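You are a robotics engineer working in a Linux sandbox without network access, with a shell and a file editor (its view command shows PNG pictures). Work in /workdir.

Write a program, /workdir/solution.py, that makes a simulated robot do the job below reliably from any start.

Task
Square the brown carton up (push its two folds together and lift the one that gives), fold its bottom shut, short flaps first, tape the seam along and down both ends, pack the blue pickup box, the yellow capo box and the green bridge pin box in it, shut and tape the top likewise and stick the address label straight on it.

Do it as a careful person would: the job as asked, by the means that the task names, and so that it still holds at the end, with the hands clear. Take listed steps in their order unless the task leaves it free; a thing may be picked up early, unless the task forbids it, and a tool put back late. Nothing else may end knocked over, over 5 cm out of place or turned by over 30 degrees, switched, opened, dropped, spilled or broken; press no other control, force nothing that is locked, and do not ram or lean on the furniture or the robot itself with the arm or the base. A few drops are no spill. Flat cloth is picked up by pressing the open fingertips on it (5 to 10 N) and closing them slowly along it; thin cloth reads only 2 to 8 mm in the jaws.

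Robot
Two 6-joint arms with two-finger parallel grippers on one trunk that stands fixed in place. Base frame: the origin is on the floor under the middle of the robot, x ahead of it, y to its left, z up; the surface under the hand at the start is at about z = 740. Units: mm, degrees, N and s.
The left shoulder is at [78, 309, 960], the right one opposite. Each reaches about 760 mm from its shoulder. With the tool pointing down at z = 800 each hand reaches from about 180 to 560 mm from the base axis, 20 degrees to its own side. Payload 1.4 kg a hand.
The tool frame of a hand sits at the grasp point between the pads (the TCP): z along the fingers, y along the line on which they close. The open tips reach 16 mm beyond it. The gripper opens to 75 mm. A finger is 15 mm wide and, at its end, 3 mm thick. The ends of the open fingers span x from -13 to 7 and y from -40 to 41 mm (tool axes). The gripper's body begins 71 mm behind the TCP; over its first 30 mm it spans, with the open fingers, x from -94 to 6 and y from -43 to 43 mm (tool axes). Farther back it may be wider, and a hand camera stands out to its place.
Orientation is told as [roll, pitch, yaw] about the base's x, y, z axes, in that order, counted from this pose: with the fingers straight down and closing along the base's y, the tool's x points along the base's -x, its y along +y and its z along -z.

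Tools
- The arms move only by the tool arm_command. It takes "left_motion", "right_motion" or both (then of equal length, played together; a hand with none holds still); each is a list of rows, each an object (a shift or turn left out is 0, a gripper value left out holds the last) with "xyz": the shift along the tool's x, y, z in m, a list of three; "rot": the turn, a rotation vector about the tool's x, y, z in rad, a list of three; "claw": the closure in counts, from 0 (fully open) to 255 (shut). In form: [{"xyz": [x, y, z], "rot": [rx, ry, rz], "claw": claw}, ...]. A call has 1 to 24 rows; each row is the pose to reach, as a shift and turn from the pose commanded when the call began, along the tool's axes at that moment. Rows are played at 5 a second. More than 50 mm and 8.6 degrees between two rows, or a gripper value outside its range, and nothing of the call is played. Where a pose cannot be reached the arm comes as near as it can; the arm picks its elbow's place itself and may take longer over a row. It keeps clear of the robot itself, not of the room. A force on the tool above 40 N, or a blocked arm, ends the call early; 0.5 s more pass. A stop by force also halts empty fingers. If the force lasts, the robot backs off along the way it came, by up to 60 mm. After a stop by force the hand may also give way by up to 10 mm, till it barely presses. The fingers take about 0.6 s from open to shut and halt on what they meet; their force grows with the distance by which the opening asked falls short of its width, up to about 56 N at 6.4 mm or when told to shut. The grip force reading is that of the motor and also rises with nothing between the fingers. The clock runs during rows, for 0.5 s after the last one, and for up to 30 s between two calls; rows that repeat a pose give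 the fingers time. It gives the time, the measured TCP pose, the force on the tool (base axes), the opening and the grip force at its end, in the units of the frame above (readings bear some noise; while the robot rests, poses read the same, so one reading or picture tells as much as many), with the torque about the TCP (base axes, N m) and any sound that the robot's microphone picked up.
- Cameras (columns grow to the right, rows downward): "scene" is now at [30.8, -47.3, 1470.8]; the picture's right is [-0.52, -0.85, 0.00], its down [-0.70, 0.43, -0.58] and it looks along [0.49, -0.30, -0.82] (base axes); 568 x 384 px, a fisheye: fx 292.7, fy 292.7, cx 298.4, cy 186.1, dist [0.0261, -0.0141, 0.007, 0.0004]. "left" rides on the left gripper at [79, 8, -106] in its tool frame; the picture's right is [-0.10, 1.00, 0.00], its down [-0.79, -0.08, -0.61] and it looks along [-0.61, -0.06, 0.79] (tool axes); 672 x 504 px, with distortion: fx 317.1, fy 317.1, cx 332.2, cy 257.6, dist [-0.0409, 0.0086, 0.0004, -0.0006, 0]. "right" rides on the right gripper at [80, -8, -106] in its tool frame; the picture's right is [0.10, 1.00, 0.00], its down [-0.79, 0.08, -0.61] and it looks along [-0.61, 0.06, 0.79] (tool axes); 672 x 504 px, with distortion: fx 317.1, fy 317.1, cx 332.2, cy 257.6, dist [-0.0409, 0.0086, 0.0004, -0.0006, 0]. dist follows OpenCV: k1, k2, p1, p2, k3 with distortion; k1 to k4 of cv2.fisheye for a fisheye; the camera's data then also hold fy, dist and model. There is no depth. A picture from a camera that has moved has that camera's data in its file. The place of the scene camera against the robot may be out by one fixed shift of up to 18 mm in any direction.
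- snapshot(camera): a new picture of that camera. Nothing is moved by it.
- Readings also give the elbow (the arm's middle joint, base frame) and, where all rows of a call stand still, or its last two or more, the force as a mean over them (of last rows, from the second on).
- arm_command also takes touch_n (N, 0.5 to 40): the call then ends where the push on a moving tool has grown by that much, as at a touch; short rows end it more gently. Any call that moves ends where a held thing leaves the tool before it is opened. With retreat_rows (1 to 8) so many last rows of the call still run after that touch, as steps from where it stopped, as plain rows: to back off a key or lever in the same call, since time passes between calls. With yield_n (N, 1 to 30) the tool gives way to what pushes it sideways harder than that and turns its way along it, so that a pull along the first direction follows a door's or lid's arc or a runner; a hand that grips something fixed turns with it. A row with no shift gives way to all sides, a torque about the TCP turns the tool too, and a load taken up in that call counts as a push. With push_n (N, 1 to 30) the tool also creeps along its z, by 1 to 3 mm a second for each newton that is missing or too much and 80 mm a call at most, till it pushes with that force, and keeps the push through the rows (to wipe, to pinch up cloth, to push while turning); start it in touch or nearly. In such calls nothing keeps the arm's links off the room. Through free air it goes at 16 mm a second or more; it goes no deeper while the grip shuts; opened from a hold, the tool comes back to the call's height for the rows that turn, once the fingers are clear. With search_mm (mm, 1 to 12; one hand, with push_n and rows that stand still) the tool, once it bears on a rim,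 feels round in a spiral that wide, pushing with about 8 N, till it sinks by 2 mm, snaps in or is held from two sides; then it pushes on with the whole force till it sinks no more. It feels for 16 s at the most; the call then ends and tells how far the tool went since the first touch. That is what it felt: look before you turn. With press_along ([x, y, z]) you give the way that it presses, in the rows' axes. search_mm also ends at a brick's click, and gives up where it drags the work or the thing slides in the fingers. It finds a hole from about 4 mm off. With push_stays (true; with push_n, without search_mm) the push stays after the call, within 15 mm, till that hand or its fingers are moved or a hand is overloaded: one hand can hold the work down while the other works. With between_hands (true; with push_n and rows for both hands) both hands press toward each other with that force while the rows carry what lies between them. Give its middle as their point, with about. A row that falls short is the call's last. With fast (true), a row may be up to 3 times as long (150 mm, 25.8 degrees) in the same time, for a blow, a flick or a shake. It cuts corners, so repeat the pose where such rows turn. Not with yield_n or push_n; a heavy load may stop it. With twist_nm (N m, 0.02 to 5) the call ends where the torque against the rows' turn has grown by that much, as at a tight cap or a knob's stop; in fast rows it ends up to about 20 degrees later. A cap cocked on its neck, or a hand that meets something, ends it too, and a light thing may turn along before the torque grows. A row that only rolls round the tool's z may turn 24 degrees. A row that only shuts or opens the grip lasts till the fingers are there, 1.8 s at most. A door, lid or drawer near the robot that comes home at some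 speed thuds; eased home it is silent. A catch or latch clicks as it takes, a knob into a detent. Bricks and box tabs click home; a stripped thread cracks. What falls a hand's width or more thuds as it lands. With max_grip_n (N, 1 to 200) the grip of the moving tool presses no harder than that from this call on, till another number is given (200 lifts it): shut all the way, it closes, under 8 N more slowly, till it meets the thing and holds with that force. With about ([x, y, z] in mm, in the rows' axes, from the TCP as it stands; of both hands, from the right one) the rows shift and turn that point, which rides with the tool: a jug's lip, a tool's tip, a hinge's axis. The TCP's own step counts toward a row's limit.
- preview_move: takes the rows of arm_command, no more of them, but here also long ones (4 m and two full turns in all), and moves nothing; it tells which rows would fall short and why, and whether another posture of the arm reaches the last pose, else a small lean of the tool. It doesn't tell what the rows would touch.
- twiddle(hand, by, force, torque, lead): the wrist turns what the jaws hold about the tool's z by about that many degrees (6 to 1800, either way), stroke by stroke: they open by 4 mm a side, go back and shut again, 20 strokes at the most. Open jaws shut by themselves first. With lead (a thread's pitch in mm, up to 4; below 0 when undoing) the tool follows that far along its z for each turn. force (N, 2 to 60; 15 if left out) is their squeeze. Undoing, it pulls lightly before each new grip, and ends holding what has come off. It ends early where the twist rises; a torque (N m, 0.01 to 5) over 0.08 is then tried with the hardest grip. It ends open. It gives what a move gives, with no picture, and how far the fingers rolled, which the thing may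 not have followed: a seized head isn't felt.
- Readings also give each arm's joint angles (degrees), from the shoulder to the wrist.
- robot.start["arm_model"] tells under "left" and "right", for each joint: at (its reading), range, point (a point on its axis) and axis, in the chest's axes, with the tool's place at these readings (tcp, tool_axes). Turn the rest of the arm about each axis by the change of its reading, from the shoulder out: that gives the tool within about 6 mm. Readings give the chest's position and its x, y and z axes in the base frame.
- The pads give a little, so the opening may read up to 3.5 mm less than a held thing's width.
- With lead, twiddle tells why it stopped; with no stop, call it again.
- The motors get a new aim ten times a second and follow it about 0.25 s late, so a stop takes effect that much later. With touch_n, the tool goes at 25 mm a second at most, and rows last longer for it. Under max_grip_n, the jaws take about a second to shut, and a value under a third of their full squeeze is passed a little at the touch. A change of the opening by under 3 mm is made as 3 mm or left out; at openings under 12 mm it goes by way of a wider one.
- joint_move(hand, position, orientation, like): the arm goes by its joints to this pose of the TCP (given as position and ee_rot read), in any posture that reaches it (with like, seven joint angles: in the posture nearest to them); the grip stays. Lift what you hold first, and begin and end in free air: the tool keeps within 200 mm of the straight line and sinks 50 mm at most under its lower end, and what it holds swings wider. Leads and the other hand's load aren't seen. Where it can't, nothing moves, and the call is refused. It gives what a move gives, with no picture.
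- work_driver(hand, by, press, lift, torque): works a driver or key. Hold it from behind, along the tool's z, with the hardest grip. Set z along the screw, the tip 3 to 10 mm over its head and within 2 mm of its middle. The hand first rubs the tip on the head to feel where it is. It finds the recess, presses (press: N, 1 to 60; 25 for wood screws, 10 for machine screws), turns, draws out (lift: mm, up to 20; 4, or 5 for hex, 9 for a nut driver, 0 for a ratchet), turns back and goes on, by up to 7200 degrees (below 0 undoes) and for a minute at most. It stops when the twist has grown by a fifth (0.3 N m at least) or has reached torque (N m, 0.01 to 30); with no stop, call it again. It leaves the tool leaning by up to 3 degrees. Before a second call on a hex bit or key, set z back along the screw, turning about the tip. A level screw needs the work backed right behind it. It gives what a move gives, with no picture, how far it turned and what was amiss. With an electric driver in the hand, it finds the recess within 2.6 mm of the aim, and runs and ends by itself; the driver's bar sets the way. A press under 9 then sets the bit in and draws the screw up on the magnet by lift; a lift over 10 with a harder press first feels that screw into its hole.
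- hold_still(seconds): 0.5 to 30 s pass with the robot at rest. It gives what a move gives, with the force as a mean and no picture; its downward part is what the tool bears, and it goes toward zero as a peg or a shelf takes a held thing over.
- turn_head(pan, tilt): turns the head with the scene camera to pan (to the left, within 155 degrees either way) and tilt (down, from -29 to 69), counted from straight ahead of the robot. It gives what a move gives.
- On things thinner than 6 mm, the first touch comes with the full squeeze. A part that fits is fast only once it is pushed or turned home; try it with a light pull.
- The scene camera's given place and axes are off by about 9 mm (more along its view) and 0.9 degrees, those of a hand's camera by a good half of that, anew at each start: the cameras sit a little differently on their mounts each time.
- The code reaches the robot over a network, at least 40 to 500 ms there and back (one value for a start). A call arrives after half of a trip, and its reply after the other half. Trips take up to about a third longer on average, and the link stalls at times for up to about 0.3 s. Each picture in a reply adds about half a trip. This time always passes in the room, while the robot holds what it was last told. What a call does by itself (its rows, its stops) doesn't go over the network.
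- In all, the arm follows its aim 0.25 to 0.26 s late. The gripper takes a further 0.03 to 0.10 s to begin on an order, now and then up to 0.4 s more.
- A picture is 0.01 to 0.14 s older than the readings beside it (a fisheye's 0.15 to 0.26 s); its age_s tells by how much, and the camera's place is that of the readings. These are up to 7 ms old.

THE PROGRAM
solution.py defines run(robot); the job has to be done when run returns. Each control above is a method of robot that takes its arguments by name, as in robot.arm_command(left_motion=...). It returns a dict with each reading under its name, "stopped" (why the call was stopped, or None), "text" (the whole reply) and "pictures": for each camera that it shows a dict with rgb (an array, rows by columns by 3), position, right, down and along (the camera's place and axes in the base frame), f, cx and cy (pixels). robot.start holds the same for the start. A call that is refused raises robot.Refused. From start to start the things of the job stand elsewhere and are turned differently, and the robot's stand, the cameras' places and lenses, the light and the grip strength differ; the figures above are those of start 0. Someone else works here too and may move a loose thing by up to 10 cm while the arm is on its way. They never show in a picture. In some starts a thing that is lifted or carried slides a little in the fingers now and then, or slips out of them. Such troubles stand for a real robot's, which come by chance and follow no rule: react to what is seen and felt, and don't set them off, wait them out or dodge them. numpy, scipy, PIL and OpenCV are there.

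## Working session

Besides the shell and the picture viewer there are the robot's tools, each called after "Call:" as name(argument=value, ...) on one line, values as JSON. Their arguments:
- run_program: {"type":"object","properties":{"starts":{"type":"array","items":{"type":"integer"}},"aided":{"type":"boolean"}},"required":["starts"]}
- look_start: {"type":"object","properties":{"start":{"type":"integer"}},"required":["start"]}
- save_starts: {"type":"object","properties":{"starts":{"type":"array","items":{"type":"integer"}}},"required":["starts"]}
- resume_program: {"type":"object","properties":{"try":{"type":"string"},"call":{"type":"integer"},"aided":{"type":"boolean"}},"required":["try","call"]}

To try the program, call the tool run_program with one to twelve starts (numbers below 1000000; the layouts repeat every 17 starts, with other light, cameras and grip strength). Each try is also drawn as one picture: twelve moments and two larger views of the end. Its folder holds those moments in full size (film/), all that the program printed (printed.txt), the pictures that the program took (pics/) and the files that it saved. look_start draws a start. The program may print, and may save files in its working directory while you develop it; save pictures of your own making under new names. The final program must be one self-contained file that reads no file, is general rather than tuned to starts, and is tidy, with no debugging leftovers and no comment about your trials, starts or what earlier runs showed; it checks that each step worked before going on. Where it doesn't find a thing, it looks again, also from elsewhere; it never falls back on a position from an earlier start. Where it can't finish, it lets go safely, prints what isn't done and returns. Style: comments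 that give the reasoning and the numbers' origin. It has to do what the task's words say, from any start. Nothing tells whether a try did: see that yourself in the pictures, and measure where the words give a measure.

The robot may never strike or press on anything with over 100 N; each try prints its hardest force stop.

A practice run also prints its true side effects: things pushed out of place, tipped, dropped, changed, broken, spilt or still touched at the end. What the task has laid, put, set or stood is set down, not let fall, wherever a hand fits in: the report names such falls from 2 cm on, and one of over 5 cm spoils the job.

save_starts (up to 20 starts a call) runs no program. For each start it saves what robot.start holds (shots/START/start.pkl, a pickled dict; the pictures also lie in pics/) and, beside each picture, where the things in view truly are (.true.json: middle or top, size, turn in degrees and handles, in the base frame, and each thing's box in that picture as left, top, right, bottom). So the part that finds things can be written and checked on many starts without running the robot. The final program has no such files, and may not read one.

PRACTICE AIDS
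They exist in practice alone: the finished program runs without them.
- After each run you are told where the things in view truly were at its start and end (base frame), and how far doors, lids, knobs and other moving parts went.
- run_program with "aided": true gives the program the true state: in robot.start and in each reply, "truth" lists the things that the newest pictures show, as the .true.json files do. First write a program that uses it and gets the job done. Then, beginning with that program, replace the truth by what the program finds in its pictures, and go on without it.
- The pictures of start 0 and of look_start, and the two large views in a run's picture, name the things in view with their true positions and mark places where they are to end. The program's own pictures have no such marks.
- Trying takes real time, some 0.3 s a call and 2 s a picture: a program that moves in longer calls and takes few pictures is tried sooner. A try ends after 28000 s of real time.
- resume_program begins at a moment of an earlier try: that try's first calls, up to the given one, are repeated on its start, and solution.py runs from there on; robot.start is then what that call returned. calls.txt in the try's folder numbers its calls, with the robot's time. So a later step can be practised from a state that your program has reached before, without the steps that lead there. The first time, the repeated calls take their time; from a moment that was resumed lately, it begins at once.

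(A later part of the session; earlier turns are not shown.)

Call:
run_program(starts=[0,1,3,7,8,9,10,12], aided=true)

```text
start 0: the program ran to its end; ended at 1637 s after 989 calls; force stops 0; side effects: none; picture: runs/095_start0/film.png
truly, at the start (base frame, mm): brown carton middle [316.0, -141.0, 742.0], turned -73.0 degrees; blue pickup box middle [301.0, 97.0, 758.0], turned 33.0 degrees; brown carton inside top [274.0, -154.0, 818.0], turned -73.0 degrees; yellow capo box middle [437.0, 114.0, 754.0], turned 108.0 degrees; green bridge pin box middle [465.0, 1.0, 753.0], turned -165.0 degrees; address label middle [571.0, 99.0, 815.0], turned -75.0 degrees; knurled brass nut middle [256.0, 350.0, 756.0], turned -90.0 degrees; chrome dome knob middle [310.0, 360.0, 749.0], turned -90.0 degrees; brown carton left wall middle [306.0, -107.0, 748.0], turned to 2.0 degrees (shut 90.0, open 0.0); brown carton left bottom flap middle [225.0, -132.0, 748.0], turned to 0.0 degrees (shut 90.0, open 0.0); brown carton front bottom flap middle [232.0, -167.0, 742.0], turned to 0.0 degrees (shut 90.0, open 0.0); new potentiometer middle [363.0, 367.0, 758.0], turned -90.0 degrees; knurled brass nut middle [256.0, 300.0, 756.0], turned -90.0 degrees; chrome dome knob middle [310.0, 300.0, 749.0], turned -90.0 degrees; brown carton back wall middle [361.0, -284.0, 751.0], turned to 178.0 degrees (shut 90.0, open 0.0); brown carton left top flap middle [387.0, -82.0, 748.0], turned to 0.0 degrees (shut 90.0, open 0.0)
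truly, at the end (base frame, mm): brown carton middle [483.0, -167.0, 792.0], turned -59.0 degrees; address label middle [421.0, -209.0, 845.0], turned -149.0 degrees; brown carton back top flap middle [388.0, -232.0, 843.0], turned to 90.1 degrees (shut 90.0, open 0.0); brown carton right top flap middle [457.0, -273.0, 839.0], turned to 90.0 degrees (shut 90.0, open 0.0); brown carton back wall middle [356.0, -252.0, 792.0], turned to 92.6 degrees (shut 90.0, open 0.0); brown carton left top flap middle [383.0, -146.0, 838.0], turned to 91.5 degrees (shut 90.0, open 0.0); brown carton front top flap middle [451.0, -187.0, 843.0], turned to 90.3 degrees (shut 90.0, open 0.0); brown carton right wall middle [478.0, -305.0, 792.0], turned to 87.4 degrees (shut 90.0, open 0.0); brown carton back bottom flap middle [388.0, -232.0, 742.0], turned to 90.0 degrees (shut 90.0, open 0.0); knurled brass nut middle [256.0, 250.0, 756.0], turned -90.0 degrees; chrome dome knob middle [310.0, 240.0, 749.0], turned -90.0 degrees; new potentiometer middle [363.0, 231.0, 758.0], turned -90.0 degrees; brown carton left wall middle [361.0, -114.0, 792.0], turned to 87.4 degrees (shut 90.0, open 0.0); knurled brass nut middle [256.0, 300.0, 756.0], turned -90.0 degrees; cream coil cover middle [422.0, 230.0, 749.0], turned -90.0 degrees; chrome dome knob middle [310.0, 300.0, 749.0], turned -90.0 degrees
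truly, parts that move: brown carton left wall turns from 90 (shut) to 0 (open) degrees: 2 at the start, 2 to 135 on the way, 87.4 at the end; brown carton left bottom flap turns from 90 (shut) to 0 (open) degrees: 0 at the start, 0 to 165.8 on the way, 89.7 at the end; brown carton front bottom flap turns from 90 (shut) to 0 (open) degrees: 0 at the start, -3.6 to 90.4 on the way, 89.9 at the end; brown carton back wall turns from 90 (shut) to 0 (open) degrees: 178 at the start, 45 to 178 on the way, 92.6 at the end; brown carton left top flap turns from 90 (shut) to 0 (open) degrees: 0 at the start, -0.1 to 166.3 on the way, 91.5 at the end; brown carton back bottom flap turns from 90 (shut) to 0 (open) degrees: 0 at the start, -13.8 to 90.3 on the way, 90 at the end; brown carton front top flap turns from 90 (shut) to 0 (open) degrees: 0 at the start, -4.2 to 90.4 on the way, 90.3 at the end; brown carton back top flap turns from 90 (shut) to 0 (open) degrees: 0 at the start, -0.1 to 90.4 on the way, 90.1 at the end
stopped in row 3 (left hand): the arm was blocked (hand on something outside); the commanded pose is now the measured one; letting go and looking again
END None

start 1: the program ran to its end; ended at 852 s after 438 calls; force stops 0; side effects: none; picture: runs/095_start1/film.png
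truly, at the start (base frame, mm): blue pickup box middle [223.0, 50.0, 758.0], turned -92.0 degrees; brown carton inside top [325.0, -210.0, 818.0], turned -93.0 degrees; yellow capo box middle [308.0, 50.0, 754.0], turned -89.0 degrees; green bridge pin box middle [411.0, 80.0, 753.0], turned -6.0 degrees; address label middle [528.0, 50.0, 815.0], turned -90.0 degrees; new potentiometer middle [313.0, 367.0, 758.0], turned -90.0 degrees; chrome dome knob middle [260.0, 360.0, 749.0], turned -90.0 degrees; knurled brass nut middle [206.0, 350.0, 756.0], turned -90.0 degrees; bare single coil middle [372.0, 345.0, 749.0], turned -90.0 degrees; new potentiometer middle [313.0, 299.0, 758.0], turned -90.0 degrees; chrome dome knob middle [260.0, 300.0, 749.0], turned -90.0 degrees; knurled brass nut middle [206.0, 300.0, 756.0], turned -90.0 degrees; brown carton front bottom flap middle [281.0, -207.0, 742.0], turned to 0.0 degrees (shut 90.0, open 0.0); brown carton left bottom flap middle [287.0, -172.0, 748.0], turned to 0.0 degrees (shut 90.0, open 0.0); brown carton left wall middle [372.0, -177.0, 748.0], turned to 2.0 degrees (shut 90.0, open 0.0); nut rail middle [206.0, 300.0, 747.0], turned -90.0 degrees
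truly, at the end (base frame, mm): brown carton middle [485.0, -214.0, 792.0], turned -80.0 degrees; blue pickup box middle [223.0, 50.0, 758.0], turned -92.0 degrees; yellow capo box middle [308.0, 50.0, 754.0], turned -89.0 degrees; green bridge pin box middle [411.0, 80.0, 753.0], turned -6.0 degrees; address label middle [528.0, 50.0, 815.0], turned -90.0 degrees; chrome dome knob middle [260.0, 240.0, 749.0], turned -90.0 degrees; brown carton left wall middle [391.0, -119.0, 792.0], turned to 87.4 degrees (shut 90.0, open 0.0); brown carton left top flap middle [391.0, -120.0, 877.0], turned to 1.3 degrees (shut 90.0, open 0.0); nut rail middle [206.0, 300.0, 747.0], turned -90.0 degrees; chrome dome knob middle [260.0, 300.0, 749.0], turned -90.0 degrees; new potentiometer middle [313.0, 299.0, 758.0], turned -90.0 degrees; cream coil cover middle [430.0, 230.0, 749.0], turned -90.0 degrees; chrome dome knob middle [260.0, 360.0, 749.0], turned -90.0 degrees; brown carton back wall middle [335.0, -246.0, 792.0], turned to 92.6 degrees (shut 90.0, open 0.0); brown carton back top flap middle [335.0, -246.0, 881.0], turned to 1.1 degrees (shut 90.0, open 0.0); cream coil cover middle [488.0, 230.0, 749.0], turned -90.0 degrees
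truly, parts that move: brown carton front bottom flap turns from 90 (shut) to 0 (open) degrees: 0 at the start, -2.6 to 90.3 on the way, 90.2 at the end; brown carton left bottom flap turns from 90 (shut) to 0 (open) degrees: 0 at the start, 0 to 165.9 on the way, 89.9 at the end; brown carton left wall turns from 90 (shut) to 0 (open) degrees: 2 at the start, 2 to 135 on the way, 87.4 at the end; brown carton back bottom flap turns from 90 (shut) to 0 (open) degrees: 0 at the start, -14.9 to 90.3 on the way, 90.1 at the end; brown carton back wall turns from 90 (shut) to 0 (open) degrees: 178 at the start, 45 to 178 on the way, 92.6 at the end; brown carton left top flap turns from 90 (shut) to 0 (open) degrees: 0 at the start, 0 to 1.3 on the way, 1.3 at the end; brown carton front top flap turns from 90 (shut) to 0 (open) degrees: 0 at the start, -4.6 to 4.1 on the way, 1 at the end; brown carton back top flap turns from 90 (shut) to 0 (open) degrees: 0 at the start, -0.4 to 4.3 on the way, 1.1 at the end
an arm fell short; letting go and looking again
an arm fell short; letting go and looking again
an arm fell short; letting go and looking again
an arm fell short; letting go and looking again
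an arm fell short; letting go and looking again
END get its hands free

start 3: the program ran to its end; ended at 1962 s after 1159 calls; force stops 1, the hardest at 40 N; side effects: none; picture: runs/095_start3/film.png
truly, at the start (base frame, mm): brown carton middle [345.0, -100.0, 742.0], turned -76.0 degrees; blue pickup box middle [238.0, 213.0, 758.0], turned -95.0 degrees; brown carton inside top [302.0, -110.0, 818.0], turned -76.0 degrees; yellow capo box middle [369.0, 104.0, 754.0], turned -88.0 degrees; green bridge pin box middle [474.0, 131.0, 753.0], turned 139.0 degrees; address label middle [580.0, 146.0, 815.0], turned -96.0 degrees; brown carton left wall middle [337.0, -65.0, 748.0], turned to 2.0 degrees (shut 90.0, open 0.0); brown carton left bottom flap middle [254.0, -86.0, 748.0], turned to 0.0 degrees (shut 90.0, open 0.0); brown carton front bottom flap middle [259.0, -121.0, 742.0], turned to 0.0 degrees (shut 90.0, open 0.0); brown carton left top flap middle [419.0, -45.0, 748.0], turned to 0.0 degrees (shut 90.0, open 0.0); brown carton front top flap middle [431.0, -78.0, 742.0], turned to 0.0 degrees (shut 90.0, open 0.0); brown carton back wall middle [381.0, -245.0, 751.0], turned to 178.0 degrees (shut 90.0, open 0.0); brown carton back bottom flap middle [295.0, -266.0, 751.0], turned to 0.0 degrees (shut 90.0, open 0.0); brown carton back top flap middle [467.0, -224.0, 751.0], turned to 0.0 degrees (shut 90.0, open 0.0); new potentiometer middle [313.0, 331.0, 758.0], turned -90.0 degrees; cream coil cover middle [372.0, 330.0, 749.0], turned -90.0 degrees
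truly, at the end (base frame, mm): brown carton middle [491.0, -189.0, 792.0], turned -104.0 degrees; address label middle [415.0, -169.0, 845.0], turned 166.0 degrees; brown carton right top flap middle [396.0, -245.0, 839.0], turned to 89.7 degrees (shut 90.0, open 0.0); brown carton right wall middle [389.0, -282.0, 792.0], turned to 87.4 degrees (shut 90.0, open 0.0); brown carton back top flap middle [377.0, -168.0, 843.0], turned to 90.0 degrees (shut 90.0, open 0.0); red tape gun middle [343.0, -465.0, 769.0], turned 5.0 degrees; brown carton front top flap middle [454.0, -180.0, 843.0], turned to 90.0 degrees (shut 90.0, open 0.0); brown carton back wall middle [340.0, -159.0, 792.0], turned to 92.6 degrees (shut 90.0, open 0.0); brown carton left top flap middle [434.0, -102.0, 838.0], turned to 92.1 degrees (shut 90.0, open 0.0); brown carton left wall middle [442.0, -65.0, 792.0], turned to 87.4 degrees (shut 90.0, open 0.0); new potentiometer middle [313.0, 331.0, 758.0], turned -90.0 degrees; bass side tuner middle [231.0, -650.0, 766.0], turned -90.0 degrees; treble side tuner middle [305.0, -650.0, 766.0], turned -90.0 degrees; chrome dome knob middle [260.0, 340.0, 749.0], turned -90.0 degrees; cream coil cover middle [372.0, 330.0, 749.0], turned -90.0 degrees; knurled brass nut middle [206.0, 350.0, 756.0], turned -90.0 degrees
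truly, parts that move: brown carton left wall turns from 90 (shut) to 0 (open) degrees: 2 at the start, 2 to 135 on the way, 87.4 at the end; brown carton left bottom flap turns from 90 (shut) to 0 (open) degrees: 0 at the start, 0 to 161 on the way, 89.7 at the end; brown carton front bottom flap turns from 90 (shut) to 0 (open) degrees: 0 at the start, -2.6 to 90.3 on the way, 89.9 at the end; brown carton left top flap turns from 90 (shut) to 0 (open) degrees: 0 at the start, 0 to 166.3 on the way, 92.1 at the end; brown carton front top flap turns from 90 (shut) to 0 (open) degrees: 0 at the start, -3.8 to 90.4 on the way, 90 at the end; brown carton back wall turns from 90 (shut) to 0 (open) degrees: 178 at the start, 45 to 178 on the way, 92.6 at the end; brown carton back bottom flap turns from 90 (shut) to 0 (open) degrees: 0 at the start, -13.8 to 90.3 on the way, 90 at the end; brown carton back top flap turns from 90 (shut) to 0 (open) degrees: 0 at the start, -0.6 to 90.4 on the way, 90 at the end
stopped in row 17 (left hand): the arm was blocked (hand on something outside); the commanded pose is now the measured one; letting go and looking again
stopped in row 12 (right hand): the force on the tool passed its limit at 40 N (the readings are from after the stop); the commanded pose is now the measured one; letting go and looking again
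the blue pickup box is not where it was; letting go and looking again
stopped in row 1 (left hand): the arm was blocked (hand on something outside); the commanded pose is now the measured one; letting go and looking again
stopped in row 3 (left hand): the arm was blocked (hand on something outside); the commanded pose is now the measured one; letting go and looking again
END None

start 7: the program ran to its end; ended at 1272 s after 656 calls; force stops 0; side effects: none; picture: runs/095_start7/film.png
truly, at the start (base frame, mm): brown carton middle [533.0, -175.0, 742.0], turned -90.0 degrees; blue pickup box middle [392.0, 131.0, 758.0], turned -91.0 degrees; brown carton inside top [488.0, -175.0, 818.0], turned -90.0 degrees; yellow capo box middle [533.0, 129.0, 754.0], turned 176.0 degrees; green bridge pin box middle [631.0, 43.0, 753.0], turned 80.0 degrees; address label middle [728.0, 50.0, 815.0], turned -90.0 degrees; brown carton left bottom flap middle [448.0, -140.0, 748.0], turned to 0.0 degrees (shut 90.0, open 0.0); brown carton front bottom flap middle [444.0, -175.0, 742.0], turned to 0.0 degrees (shut 90.0, open 0.0); knurled brass nut middle [406.0, 250.0, 756.0], turned -90.0 degrees; chrome dome knob middle [460.0, 240.0, 749.0], turned -90.0 degrees; knurled brass nut middle [406.0, 300.0, 756.0], turned -90.0 degrees; brown carton back bottom flap middle [444.0, -325.0, 751.0], turned to 0.0 degrees (shut 90.0, open 0.0); nut rail middle [406.0, 300.0, 747.0], turned -90.0 degrees; brown carton left wall middle [533.0, -140.0, 748.0], turned to 2.0 degrees (shut 90.0, open 0.0); new potentiometer middle [513.0, 231.0, 758.0], turned -90.0 degrees; chrome dome knob middle [460.0, 300.0, 749.0], turned -90.0 degrees
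truly, at the end (base frame, mm): brown carton middle [446.0, -266.0, 866.0], turned -51.0 degrees; blue pickup box middle [392.0, 131.0, 758.0], turned -91.0 degrees; brown carton inside top [506.0, -218.0, 911.0], turned -51.0 degrees; yellow capo box middle [533.0, 129.0, 754.0], turned 176.0 degrees; green bridge pin box middle [631.0, 43.0, 753.0], turned 80.0 degrees; address label middle [728.0, 50.0, 815.0], turned -90.0 degrees; brown carton front bottom flap middle [476.0, -242.0, 917.0], turned to 90.3 degrees (shut 90.0, open 0.0); brown carton left bottom flap middle [461.0, -163.0, 913.0], turned to 90.8 degrees (shut 90.0, open 0.0); brown carton right bottom flap middle [555.0, -276.0, 913.0], turned to 91.1 degrees (shut 90.0, open 0.0); brown carton front top flap middle [447.0, -266.0, 778.0], turned to 0.1 degrees (shut 90.0, open 0.0); brown carton left wall middle [438.0, -133.0, 866.0], turned to 87.7 degrees (shut 90.0, open 0.0); brown carton back bottom flap middle [540.0, -198.0, 917.0], turned to 90.0 degrees (shut 90.0, open 0.0); brown carton right wall middle [578.0, -307.0, 866.0], turned to 87.7 degrees (shut 90.0, open 0.0); knurled brass nut middle [406.0, 250.0, 756.0], turned -90.0 degrees; knurled brass nut middle [406.0, 300.0, 756.0], turned -90.0 degrees; brown carton left top flap middle [438.0, -133.0, 782.0], turned to -0.0 degrees (shut 90.0, open 0.0)
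truly, parts that move: brown carton left bottom flap turns from 90 (shut) to 0 (open) degrees: 0 at the start, 0 to 163.8 on the way, 90.8 at the end; brown carton front bottom flap turns from 90 (shut) to 0 (open) degrees: 0 at the start, -3.2 to 90.4 on the way, 90.3 at the end; brown carton back bottom flap turns from 90 (shut) to 0 (open) degrees: 0 at the start, -15.2 to 90.3 on the way, 90 at the end; brown carton left wall turns from 90 (shut) to 0 (open) degrees: 2 at the start, 2 to 135 on the way, 87.7 at the end; brown carton left top flap turns from 90 (shut) to 0 (open) degrees: 0 at the start, 0 to 0 on the way, -0 at the end; brown carton right bottom flap turns from 90 (shut) to 0 (open) degrees: -0 at the start, -0 to 164.8 on the way, 91.1 at the end; brown carton front top flap turns from 90 (shut) to 0 (open) degrees: 0 at the start, -4.2 to 4.5 on the way, 0.1 at the end; brown carton back wall turns from 90 (shut) to 0 (open) degrees: 178 at the start, 45 to 178 on the way, 92.3 at the end
the left arm cannot reach; letting go and looking again
stopped in row 17 (left hand): the arm was blocked (hand on something outside); the commanded pose is now the measured one; letting go and looking again
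stopped in row 12 (left hand): the arm was blocked; the commanded pose is now the measured one; letting go and looking again
stopped in row 13 (left hand): the arm was blocked (hand on something outside); the commanded pose is now the measured one; letting go and looking again
END tape the bottom

start 8: the program ran to its end; ended at 1835 s after 890 calls; force stops 0; side effects: none; picture: runs/095_start8/film.png
truly, at the start (base frame, mm): brown carton middle [323.0, -242.0, 742.0], turned -78.0 degrees; blue pickup box middle [277.0, -5.0, 758.0], turned -31.0 degrees; brown carton inside top [279.0, -251.0, 818.0], turned -78.0 degrees; yellow capo box middle [439.0, 60.0, 754.0], turned 36.0 degrees; green bridge pin box middle [404.0, -56.0, 753.0], turned -5.0 degrees; address label middle [569.0, 25.0, 815.0], turned -92.0 degrees; new potentiometer middle [313.0, 317.0, 758.0], turned -90.0 degrees; brown carton left bottom flap middle [232.0, -225.0, 748.0], turned to 0.0 degrees (shut 90.0, open 0.0); brown carton front bottom flap middle [236.0, -260.0, 742.0], turned to 0.0 degrees (shut 90.0, open 0.0); chrome dome knob middle [260.0, 310.0, 749.0], turned -90.0 degrees; brown carton left wall middle [316.0, -208.0, 748.0], turned to 2.0 degrees (shut 90.0, open 0.0); bare single coil middle [372.0, 295.0, 749.0], turned -90.0 degrees; knurled brass nut middle [206.0, 300.0, 756.0], turned -90.0 degrees; new potentiometer middle [313.0, 249.0, 758.0], turned -90.0 degrees; brown carton back bottom flap middle [266.0, -407.0, 751.0], turned to 0.0 degrees (shut 90.0, open 0.0); brown carton back wall middle [353.0, -389.0, 751.0], turned to 178.0 degrees (shut 90.0, open 0.0)
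truly, at the end (base frame, mm): brown carton middle [474.0, -176.0, 792.0], turned -62.0 degrees; address label middle [409.0, 148.0, 755.0], turned 35.0 degrees; brown carton back top flap middle [376.0, -237.0, 843.0], turned to 90.1 degrees (shut 90.0, open 0.0); brown carton right top flap middle [441.0, -281.0, 839.0], turned to 89.9 degrees (shut 90.0, open 0.0); brown carton back wall middle [342.0, -255.0, 792.0], turned to 92.6 degrees (shut 90.0, open 0.0); brown carton front top flap middle [440.0, -195.0, 843.0], turned to 90.2 degrees (shut 90.0, open 0.0); brown carton left top flap middle [375.0, -150.0, 837.0], turned to 93.0 degrees (shut 90.0, open 0.0); brown carton right wall middle [461.0, -314.0, 792.0], turned to 87.4 degrees (shut 90.0, open 0.0); new potentiometer middle [313.0, 181.0, 758.0], turned -90.0 degrees; chrome dome knob middle [260.0, 190.0, 749.0], turned -90.0 degrees; cream coil cover middle [371.0, 180.0, 749.0], turned -91.0 degrees; knurled brass nut middle [206.0, 200.0, 756.0], turned -90.0 degrees; new potentiometer middle [313.0, 249.0, 758.0], turned -90.0 degrees; chrome dome knob middle [260.0, 250.0, 749.0], turned -90.0 degrees; brown carton left wall middle [355.0, -117.0, 792.0], turned to 87.4 degrees (shut 90.0, open 0.0); knurled brass nut middle [206.0, 250.0, 756.0], turned -90.0 degrees
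truly, parts that move: brown carton left bottom flap turns from 90 (shut) to 0 (open) degrees: 0 at the start, 0 to 165.1 on the way, 89.7 at the end; brown carton front bottom flap turns from 90 (shut) to 0 (open) degrees: 0 at the start, -1.1 to 90.3 on the way, 90 at the end; brown carton left wall turns from 90 (shut) to 0 (open) degrees: 2 at the start, 2 to 135 on the way, 87.4 at the end; brown carton back bottom flap turns from 90 (shut) to 0 (open) degrees: 0 at the start, -14.4 to 90.3 on the way, 90 at the end; brown carton back wall turns from 90 (shut) to 0 (open) degrees: 178 at the start, 45 to 178 on the way, 92.6 at the end; brown carton left top flap turns from 90 (shut) to 0 (open) degrees: 0 at the start, -1.4 to 166.2 on the way, 93 at the end; brown carton front top flap turns from 90 (shut) to 0 (open) degrees: 0 at the start, -2.5 to 90.3 on the way, 90.2 at the end; brown carton back top flap turns from 90 (shut) to 0 (open) degrees: 0 at the start, -1.3 to 90.3 on the way, 90.1 at the end
the label is not where it was; letting go and looking again
the label is not where it was; letting go and looking again
the label is not where it was; letting go and looking again
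the label is not where it was; letting go and looking again
END stick the label on

start 9: the program ran to its end; ended at 731 s after 375 calls; force stops 0; side effects: order gun is still touched; picture: runs/095_start9/film.png
truly, at the start (base frame, mm): brown carton middle [299.0, -197.0, 742.0], turned -92.0 degrees; blue pickup box middle [211.0, -10.0, 758.0], turned 137.0 degrees; brown carton inside top [254.0, -196.0, 818.0], turned -92.0 degrees; yellow capo box middle [297.0, 115.0, 754.0], turned -56.0 degrees; green bridge pin box middle [393.0, 60.0, 753.0], turned -94.0 degrees; address label middle [541.0, 80.0, 815.0], turned -86.0 degrees; brown carton back wall middle [294.0, -347.0, 751.0], turned to 178.0 degrees (shut 90.0, open 0.0); brown carton left wall middle [300.0, -162.0, 748.0], turned to 2.0 degrees (shut 90.0, open 0.0); brown carton back bottom flap middle [206.0, -344.0, 751.0], turned to 0.0 degrees (shut 90.0, open 0.0); brown carton front bottom flap middle [210.0, -194.0, 742.0], turned to 0.0 degrees (shut 90.0, open 0.0); brown carton back top flap middle [383.0, -349.0, 751.0], turned to 0.0 degrees (shut 90.0, open 0.0); brown carton front top flap middle [388.0, -199.0, 742.0], turned to 0.0 degrees (shut 90.0, open 0.0); brown carton left bottom flap middle [215.0, -159.0, 748.0], turned to 0.0 degrees (shut 90.0, open 0.0); brown carton left top flap middle [385.0, -164.0, 748.0], turned to 0.0 degrees (shut 90.0, open 0.0); new potentiometer middle [313.0, 231.0, 758.0], turned -90.0 degrees; cream coil cover middle [372.0, 230.0, 749.0], turned -90.0 degrees
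truly, at the end (base frame, mm): brown carton middle [284.0, -236.0, 866.0], turned -71.0 degrees; blue pickup box middle [211.0, -10.0, 758.0], turned 137.0 degrees; brown carton inside top [357.0, -211.0, 911.0], turned -71.0 degrees; yellow capo box middle [297.0, 115.0, 754.0], turned -56.0 degrees; green bridge pin box middle [393.0, 60.0, 753.0], turned -94.0 degrees; address label middle [541.0, 80.0, 815.0], turned -86.0 degrees; red tape gun middle [258.0, 24.0, 1011.0], turned -73.0 degrees; brown carton left bottom flap middle [332.0, -144.0, 913.0], turned to 90.0 degrees (shut 90.0, open 0.0); brown carton back bottom flap middle [395.0, -202.0, 917.0], turned to 90.1 degrees (shut 90.0, open 0.0); brown carton left wall middle [321.0, -107.0, 866.0], turned to 88.2 degrees (shut 90.0, open 0.0); brown carton front bottom flap middle [320.0, -223.0, 917.0], turned to 90.3 degrees (shut 90.0, open 0.0); brown carton back wall middle [431.0, -189.0, 866.0], turned to 91.8 degrees (shut 90.0, open 0.0); brown carton right bottom flap middle [383.0, -282.0, 913.0], turned to 90.0 degrees (shut 90.0, open 0.0); brown carton left top flap middle [321.0, -107.0, 782.0], turned to 0.0 degrees (shut 90.0, open 0.0); brown carton right wall middle [395.0, -318.0, 866.0], turned to 88.2 degrees (shut 90.0, open 0.0); brown carton front top flap middle [285.0, -236.0, 778.0], turned to 0.6 degrees (shut 90.0, open 0.0)
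truly, parts that move: brown carton back wall turns from 90 (shut) to 0 (open) degrees: 178 at the start, 45 to 178 on the way, 91.8 at the end; brown carton left wall turns from 90 (shut) to 0 (open) degrees: 2 at the start, 2 to 135 on the way, 88.2 at the end; brown carton back bottom flap turns from 90 (shut) to 0 (open) degrees: 0 at the start, -13.5 to 90.3 on the way, 90.1 at the end; brown carton front bottom flap turns from 90 (shut) to 0 (open) degrees: 0 at the start, -2.5 to 90.3 on the way, 90.3 at the end; brown carton back top flap turns from 90 (shut) to 0 (open) degrees: 0 at the start, -0.2 to 3.4 on the way, 0.8 at the end; brown carton front top flap turns from 90 (shut) to 0 (open) degrees: 0 at the start, -5.1 to 1.3 on the way, 0.6 at the end; brown carton left bottom flap turns from 90 (shut) to 0 (open) degrees: 0 at the start, 0 to 163.5 on the way, 90 at the end; brown carton left top flap turns from 90 (shut) to 0 (open) degrees: 0 at the start, 0 to 0 on the way, 0 at the end
an arm fell short; letting go and looking again
an arm fell short; letting go and looking again
an arm fell short; letting go and looking again
an arm fell short; letting go and looking again
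an arm fell short; letting go and looking again
END get its hands free

start 10: the program ran to its end; ended at 1129 s after 537 calls; force stops 0; side effects: none; picture: runs/095_start10/film.png
truly, at the start (base frame, mm): brown carton middle [533.0, -158.0, 742.0], turned -113.0 degrees; blue pickup box middle [406.0, 75.0, 758.0], turned -62.0 degrees; brown carton inside top [492.0, -140.0, 818.0], turned -113.0 degrees; yellow capo box middle [536.0, 53.0, 754.0], turned 124.0 degrees; green bridge pin box middle [639.0, 43.0, 753.0], turned 71.0 degrees; address label middle [728.0, 29.0, 815.0], turned -95.0 degrees; brown carton back bottom flap middle [393.0, -261.0, 751.0], turned to 0.0 degrees (shut 90.0, open 0.0); knurled brass nut middle [406.0, 300.0, 756.0], turned -90.0 degrees; brown carton back wall middle [475.0, -296.0, 751.0], turned to 178.0 degrees (shut 90.0, open 0.0); brown carton front bottom flap middle [451.0, -123.0, 742.0], turned to 0.0 degrees (shut 90.0, open 0.0); chrome dome knob middle [460.0, 310.0, 749.0], turned -90.0 degrees; knurled brass nut middle [406.0, 250.0, 756.0], turned -90.0 degrees; brown carton left bottom flap middle [469.0, -92.0, 748.0], turned to 0.0 degrees (shut 90.0, open 0.0); nut rail middle [406.0, 250.0, 747.0], turned -90.0 degrees; new potentiometer middle [513.0, 317.0, 758.0], turned -90.0 degrees; chrome dome knob middle [460.0, 250.0, 749.0], turned -90.0 degrees
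truly, at the end (base frame, mm): brown carton middle [414.0, -229.0, 866.0], turned -57.0 degrees; blue pickup box middle [406.0, 75.0, 758.0], turned -62.0 degrees; brown carton inside top [479.0, -187.0, 911.0], turned -57.0 degrees; yellow capo box middle [536.0, 53.0, 754.0], turned 124.0 degrees; green bridge pin box middle [639.0, 43.0, 753.0], turned 71.0 degrees; address label middle [728.0, 29.0, 815.0], turned -95.0 degrees; brown carton front bottom flap middle [446.0, -208.0, 917.0], turned to 90.3 degrees (shut 90.0, open 0.0); brown carton right bottom flap middle [522.0, -251.0, 910.0], turned to 94.6 degrees (shut 90.0, open 0.0); brown carton left bottom flap middle [439.0, -129.0, 912.0], turned to 92.0 degrees (shut 90.0, open 0.0); brown carton back bottom flap middle [515.0, -172.0, 917.0], turned to 90.3 degrees (shut 90.0, open 0.0); brown carton right wall middle [541.0, -284.0, 866.0], turned to 87.5 degrees (shut 90.0, open 0.0); brown carton front top flap middle [415.0, -229.0, 778.0], turned to 0.8 degrees (shut 90.0, open 0.0); brown carton left wall middle [420.0, -96.0, 866.0], turned to 87.5 degrees (shut 90.0, open 0.0); knurled brass nut middle [406.0, 200.0, 756.0], turned -90.0 degrees; knurled brass nut middle [406.0, 250.0, 756.0], turned -90.0 degrees; nut rail middle [406.0, 250.0, 747.0], turned -90.0 degrees
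truly, parts that move: brown carton back bottom flap turns from 90 (shut) to 0 (open) degrees: 0 at the start, -14.2 to 90.4 on the way, 90.3 at the end; brown carton back wall turns from 90 (shut) to 0 (open) degrees: 178 at the start, 45 to 178 on the way, 92.5 at the end; brown carton front bottom flap turns from 90 (shut) to 0 (open) degrees: 0 at the start, -1.9 to 90.4 on the way, 90.3 at the end; brown carton left bottom flap turns from 90 (shut) to 0 (open) degrees: 0 at the start, 0 to 164.3 on the way, 92 at the end; brown carton left wall turns from 90 (shut) to 0 (open) degrees: 2 at the start, 2 to 135 on the way, 87.5 at the end; brown carton right bottom flap turns from 90 (shut) to 0 (open) degrees: -0 at the start, -0 to 167.4 on the way, 94.6 at the end; brown carton back top flap turns from 90 (shut) to 0 (open) degrees: 0 at the start, 0 to 3.2 on the way, 1.6 at the end; brown carton right wall turns from 90 (shut) to 0 (open) degrees: 2 at the start, 2 to 135 on the way, 87.5 at the end
stopped in row 2 (left hand): the arm was blocked (hand on something outside); the commanded pose is now the measured one; letting go and looking again
stopped in row 2 (left hand): the arm was blocked (hand on something outside); the commanded pose is now the measured one; letting go and looking again
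stopped in row 1 (left hand): the arm was blocked (hand on something outside); the commanded pose is now the measured one; letting go and looking again
an arm fell short; letting go and looking again
stopped in row 3 (left hand): the arm was blocked (hand on something outside); the commanded pose is now the measured one; letting go and looking again
END tape the bottom

start 12: the program ran to its end; ended at 1529 s after 901 calls; force stops 0; side effects: none; picture: runs/095_start12/film.png
truly, at the start (base frame, mm): brown carton middle [431.0, -73.0, 742.0], turned -81.0 degrees; blue pickup box middle [359.0, 181.0, 758.0], turned -84.0 degrees; brown carton inside top [387.0, -80.0, 818.0], turned -81.0 degrees; yellow capo box middle [439.0, 126.0, 754.0], turned -92.0 degrees; green bridge pin box middle [531.0, 121.0, 753.0], turned 115.0 degrees; address label middle [653.0, 152.0, 815.0], turned -55.0 degrees; brown carton left bottom flap middle [341.0, -52.0, 748.0], turned to 0.0 degrees (shut 90.0, open 0.0); brown carton front bottom flap middle [343.0, -88.0, 742.0], turned to 0.0 degrees (shut 90.0, open 0.0); knurled brass nut middle [356.0, 350.0, 756.0], turned -90.0 degrees; brown carton back bottom flap middle [367.0, -235.0, 751.0], turned to 0.0 degrees (shut 90.0, open 0.0); brown carton left wall middle [425.0, -38.0, 748.0], turned to 2.0 degrees (shut 90.0, open 0.0); chrome dome knob middle [410.0, 340.0, 749.0], turned -90.0 degrees; knurled brass nut middle [356.0, 400.0, 756.0], turned -90.0 degrees; new potentiometer middle [463.0, 331.0, 758.0], turned -90.0 degrees; nut rail middle [356.0, 400.0, 747.0], turned -90.0 degrees; brown carton back wall middle [455.0, -221.0, 751.0], turned to 178.0 degrees (shut 90.0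, open 0.0)
truly, at the end (base frame, mm): brown carton middle [484.0, -179.0, 792.0], turned -59.0 degrees; address label middle [417.0, -226.0, 845.0], turned -150.0 degrees; brown carton back top flap middle [389.0, -244.0, 843.0], turned to 90.1 degrees (shut 90.0, open 0.0); brown carton back wall middle [356.0, -263.0, 792.0], turned to 92.6 degrees (shut 90.0, open 0.0); brown carton right top flap middle [457.0, -285.0, 838.0], turned to 91.2 degrees (shut 90.0, open 0.0); brown carton left top flap middle [383.0, -157.0, 837.0], turned to 94.0 degrees (shut 90.0, open 0.0); brown carton front top flap middle [451.0, -198.0, 843.0], turned to 90.2 degrees (shut 90.0, open 0.0); brown carton right wall middle [478.0, -317.0, 792.0], turned to 87.4 degrees (shut 90.0, open 0.0); brown carton left wall middle [362.0, -125.0, 792.0], turned to 87.4 degrees (shut 90.0, open 0.0); red tape gun middle [510.0, -444.0, 769.0], turned 19.0 degrees; knurled brass nut middle [356.0, 350.0, 756.0], turned -90.0 degrees; bass side tuner middle [381.0, -650.0, 766.0], turned -90.0 degrees; chrome dome knob middle [410.0, 340.0, 749.0], turned -90.0 degrees; new potentiometer middle [463.0, 331.0, 758.0], turned -90.0 degrees; knurled brass nut middle [356.0, 400.0, 756.0], turned -90.0 degrees; treble side tuner middle [455.0, -650.0, 766.0], turned -90.0 degrees
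truly, parts that move: brown carton left bottom flap turns from 90 (shut) to 0 (open) degrees: 0 at the start, 0 to 168.1 on the way, 89.7 at the end; brown carton front bottom flap turns from 90 (shut) to 0 (open) degrees: 0 at the start, -2 to 90.3 on the way, 89.9 at the end; brown carton back bottom flap turns from 90 (shut) to 0 (open) degrees: 0 at the start, -14.6 to 90.2 on the way, 90 at the end; brown carton left wall turns from 90 (shut) to 0 (open) degrees: 2 at the start, 2 to 135 on the way, 87.4 at the end; brown carton back wall turns from 90 (shut) to 0 (open) degrees: 178 at the start, 45 to 178 on the way, 92.6 at the end; brown carton left top flap turns from 90 (shut) to 0 (open) degrees: 0 at the start, -1.4 to 166.8 on the way, 94 at the end; brown carton front top flap turns from 90 (shut) to 0 (open) degrees: 0 at the start, -4.6 to 90.3 on the way, 90.2 at the end; brown carton back top flap turns from 90 (shut) to 0 (open) degrees: 0 at the start, -1.3 to 90.4 on the way, 90.1 at the end
END None
```

```bash
cd /workdir && ls && wc -l src/*.py
```

```text
bak
dev
pics
runs
shots
solution.py
src
src_old
start0
tmp
   374 src/a_core.py
   289 src/b_view.py
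   177 src/c_plan.py
   165 src/c_sight.py
    99 src/d_carton.py
    47 src/d_gun.py
   186 src/d_things.py
   213 src/e_bench.py
   405 src/f_carton.py
   242 src/g_tape.py
   248 src/h_pack.py
   114 src/i_run.py
  2559 total
```

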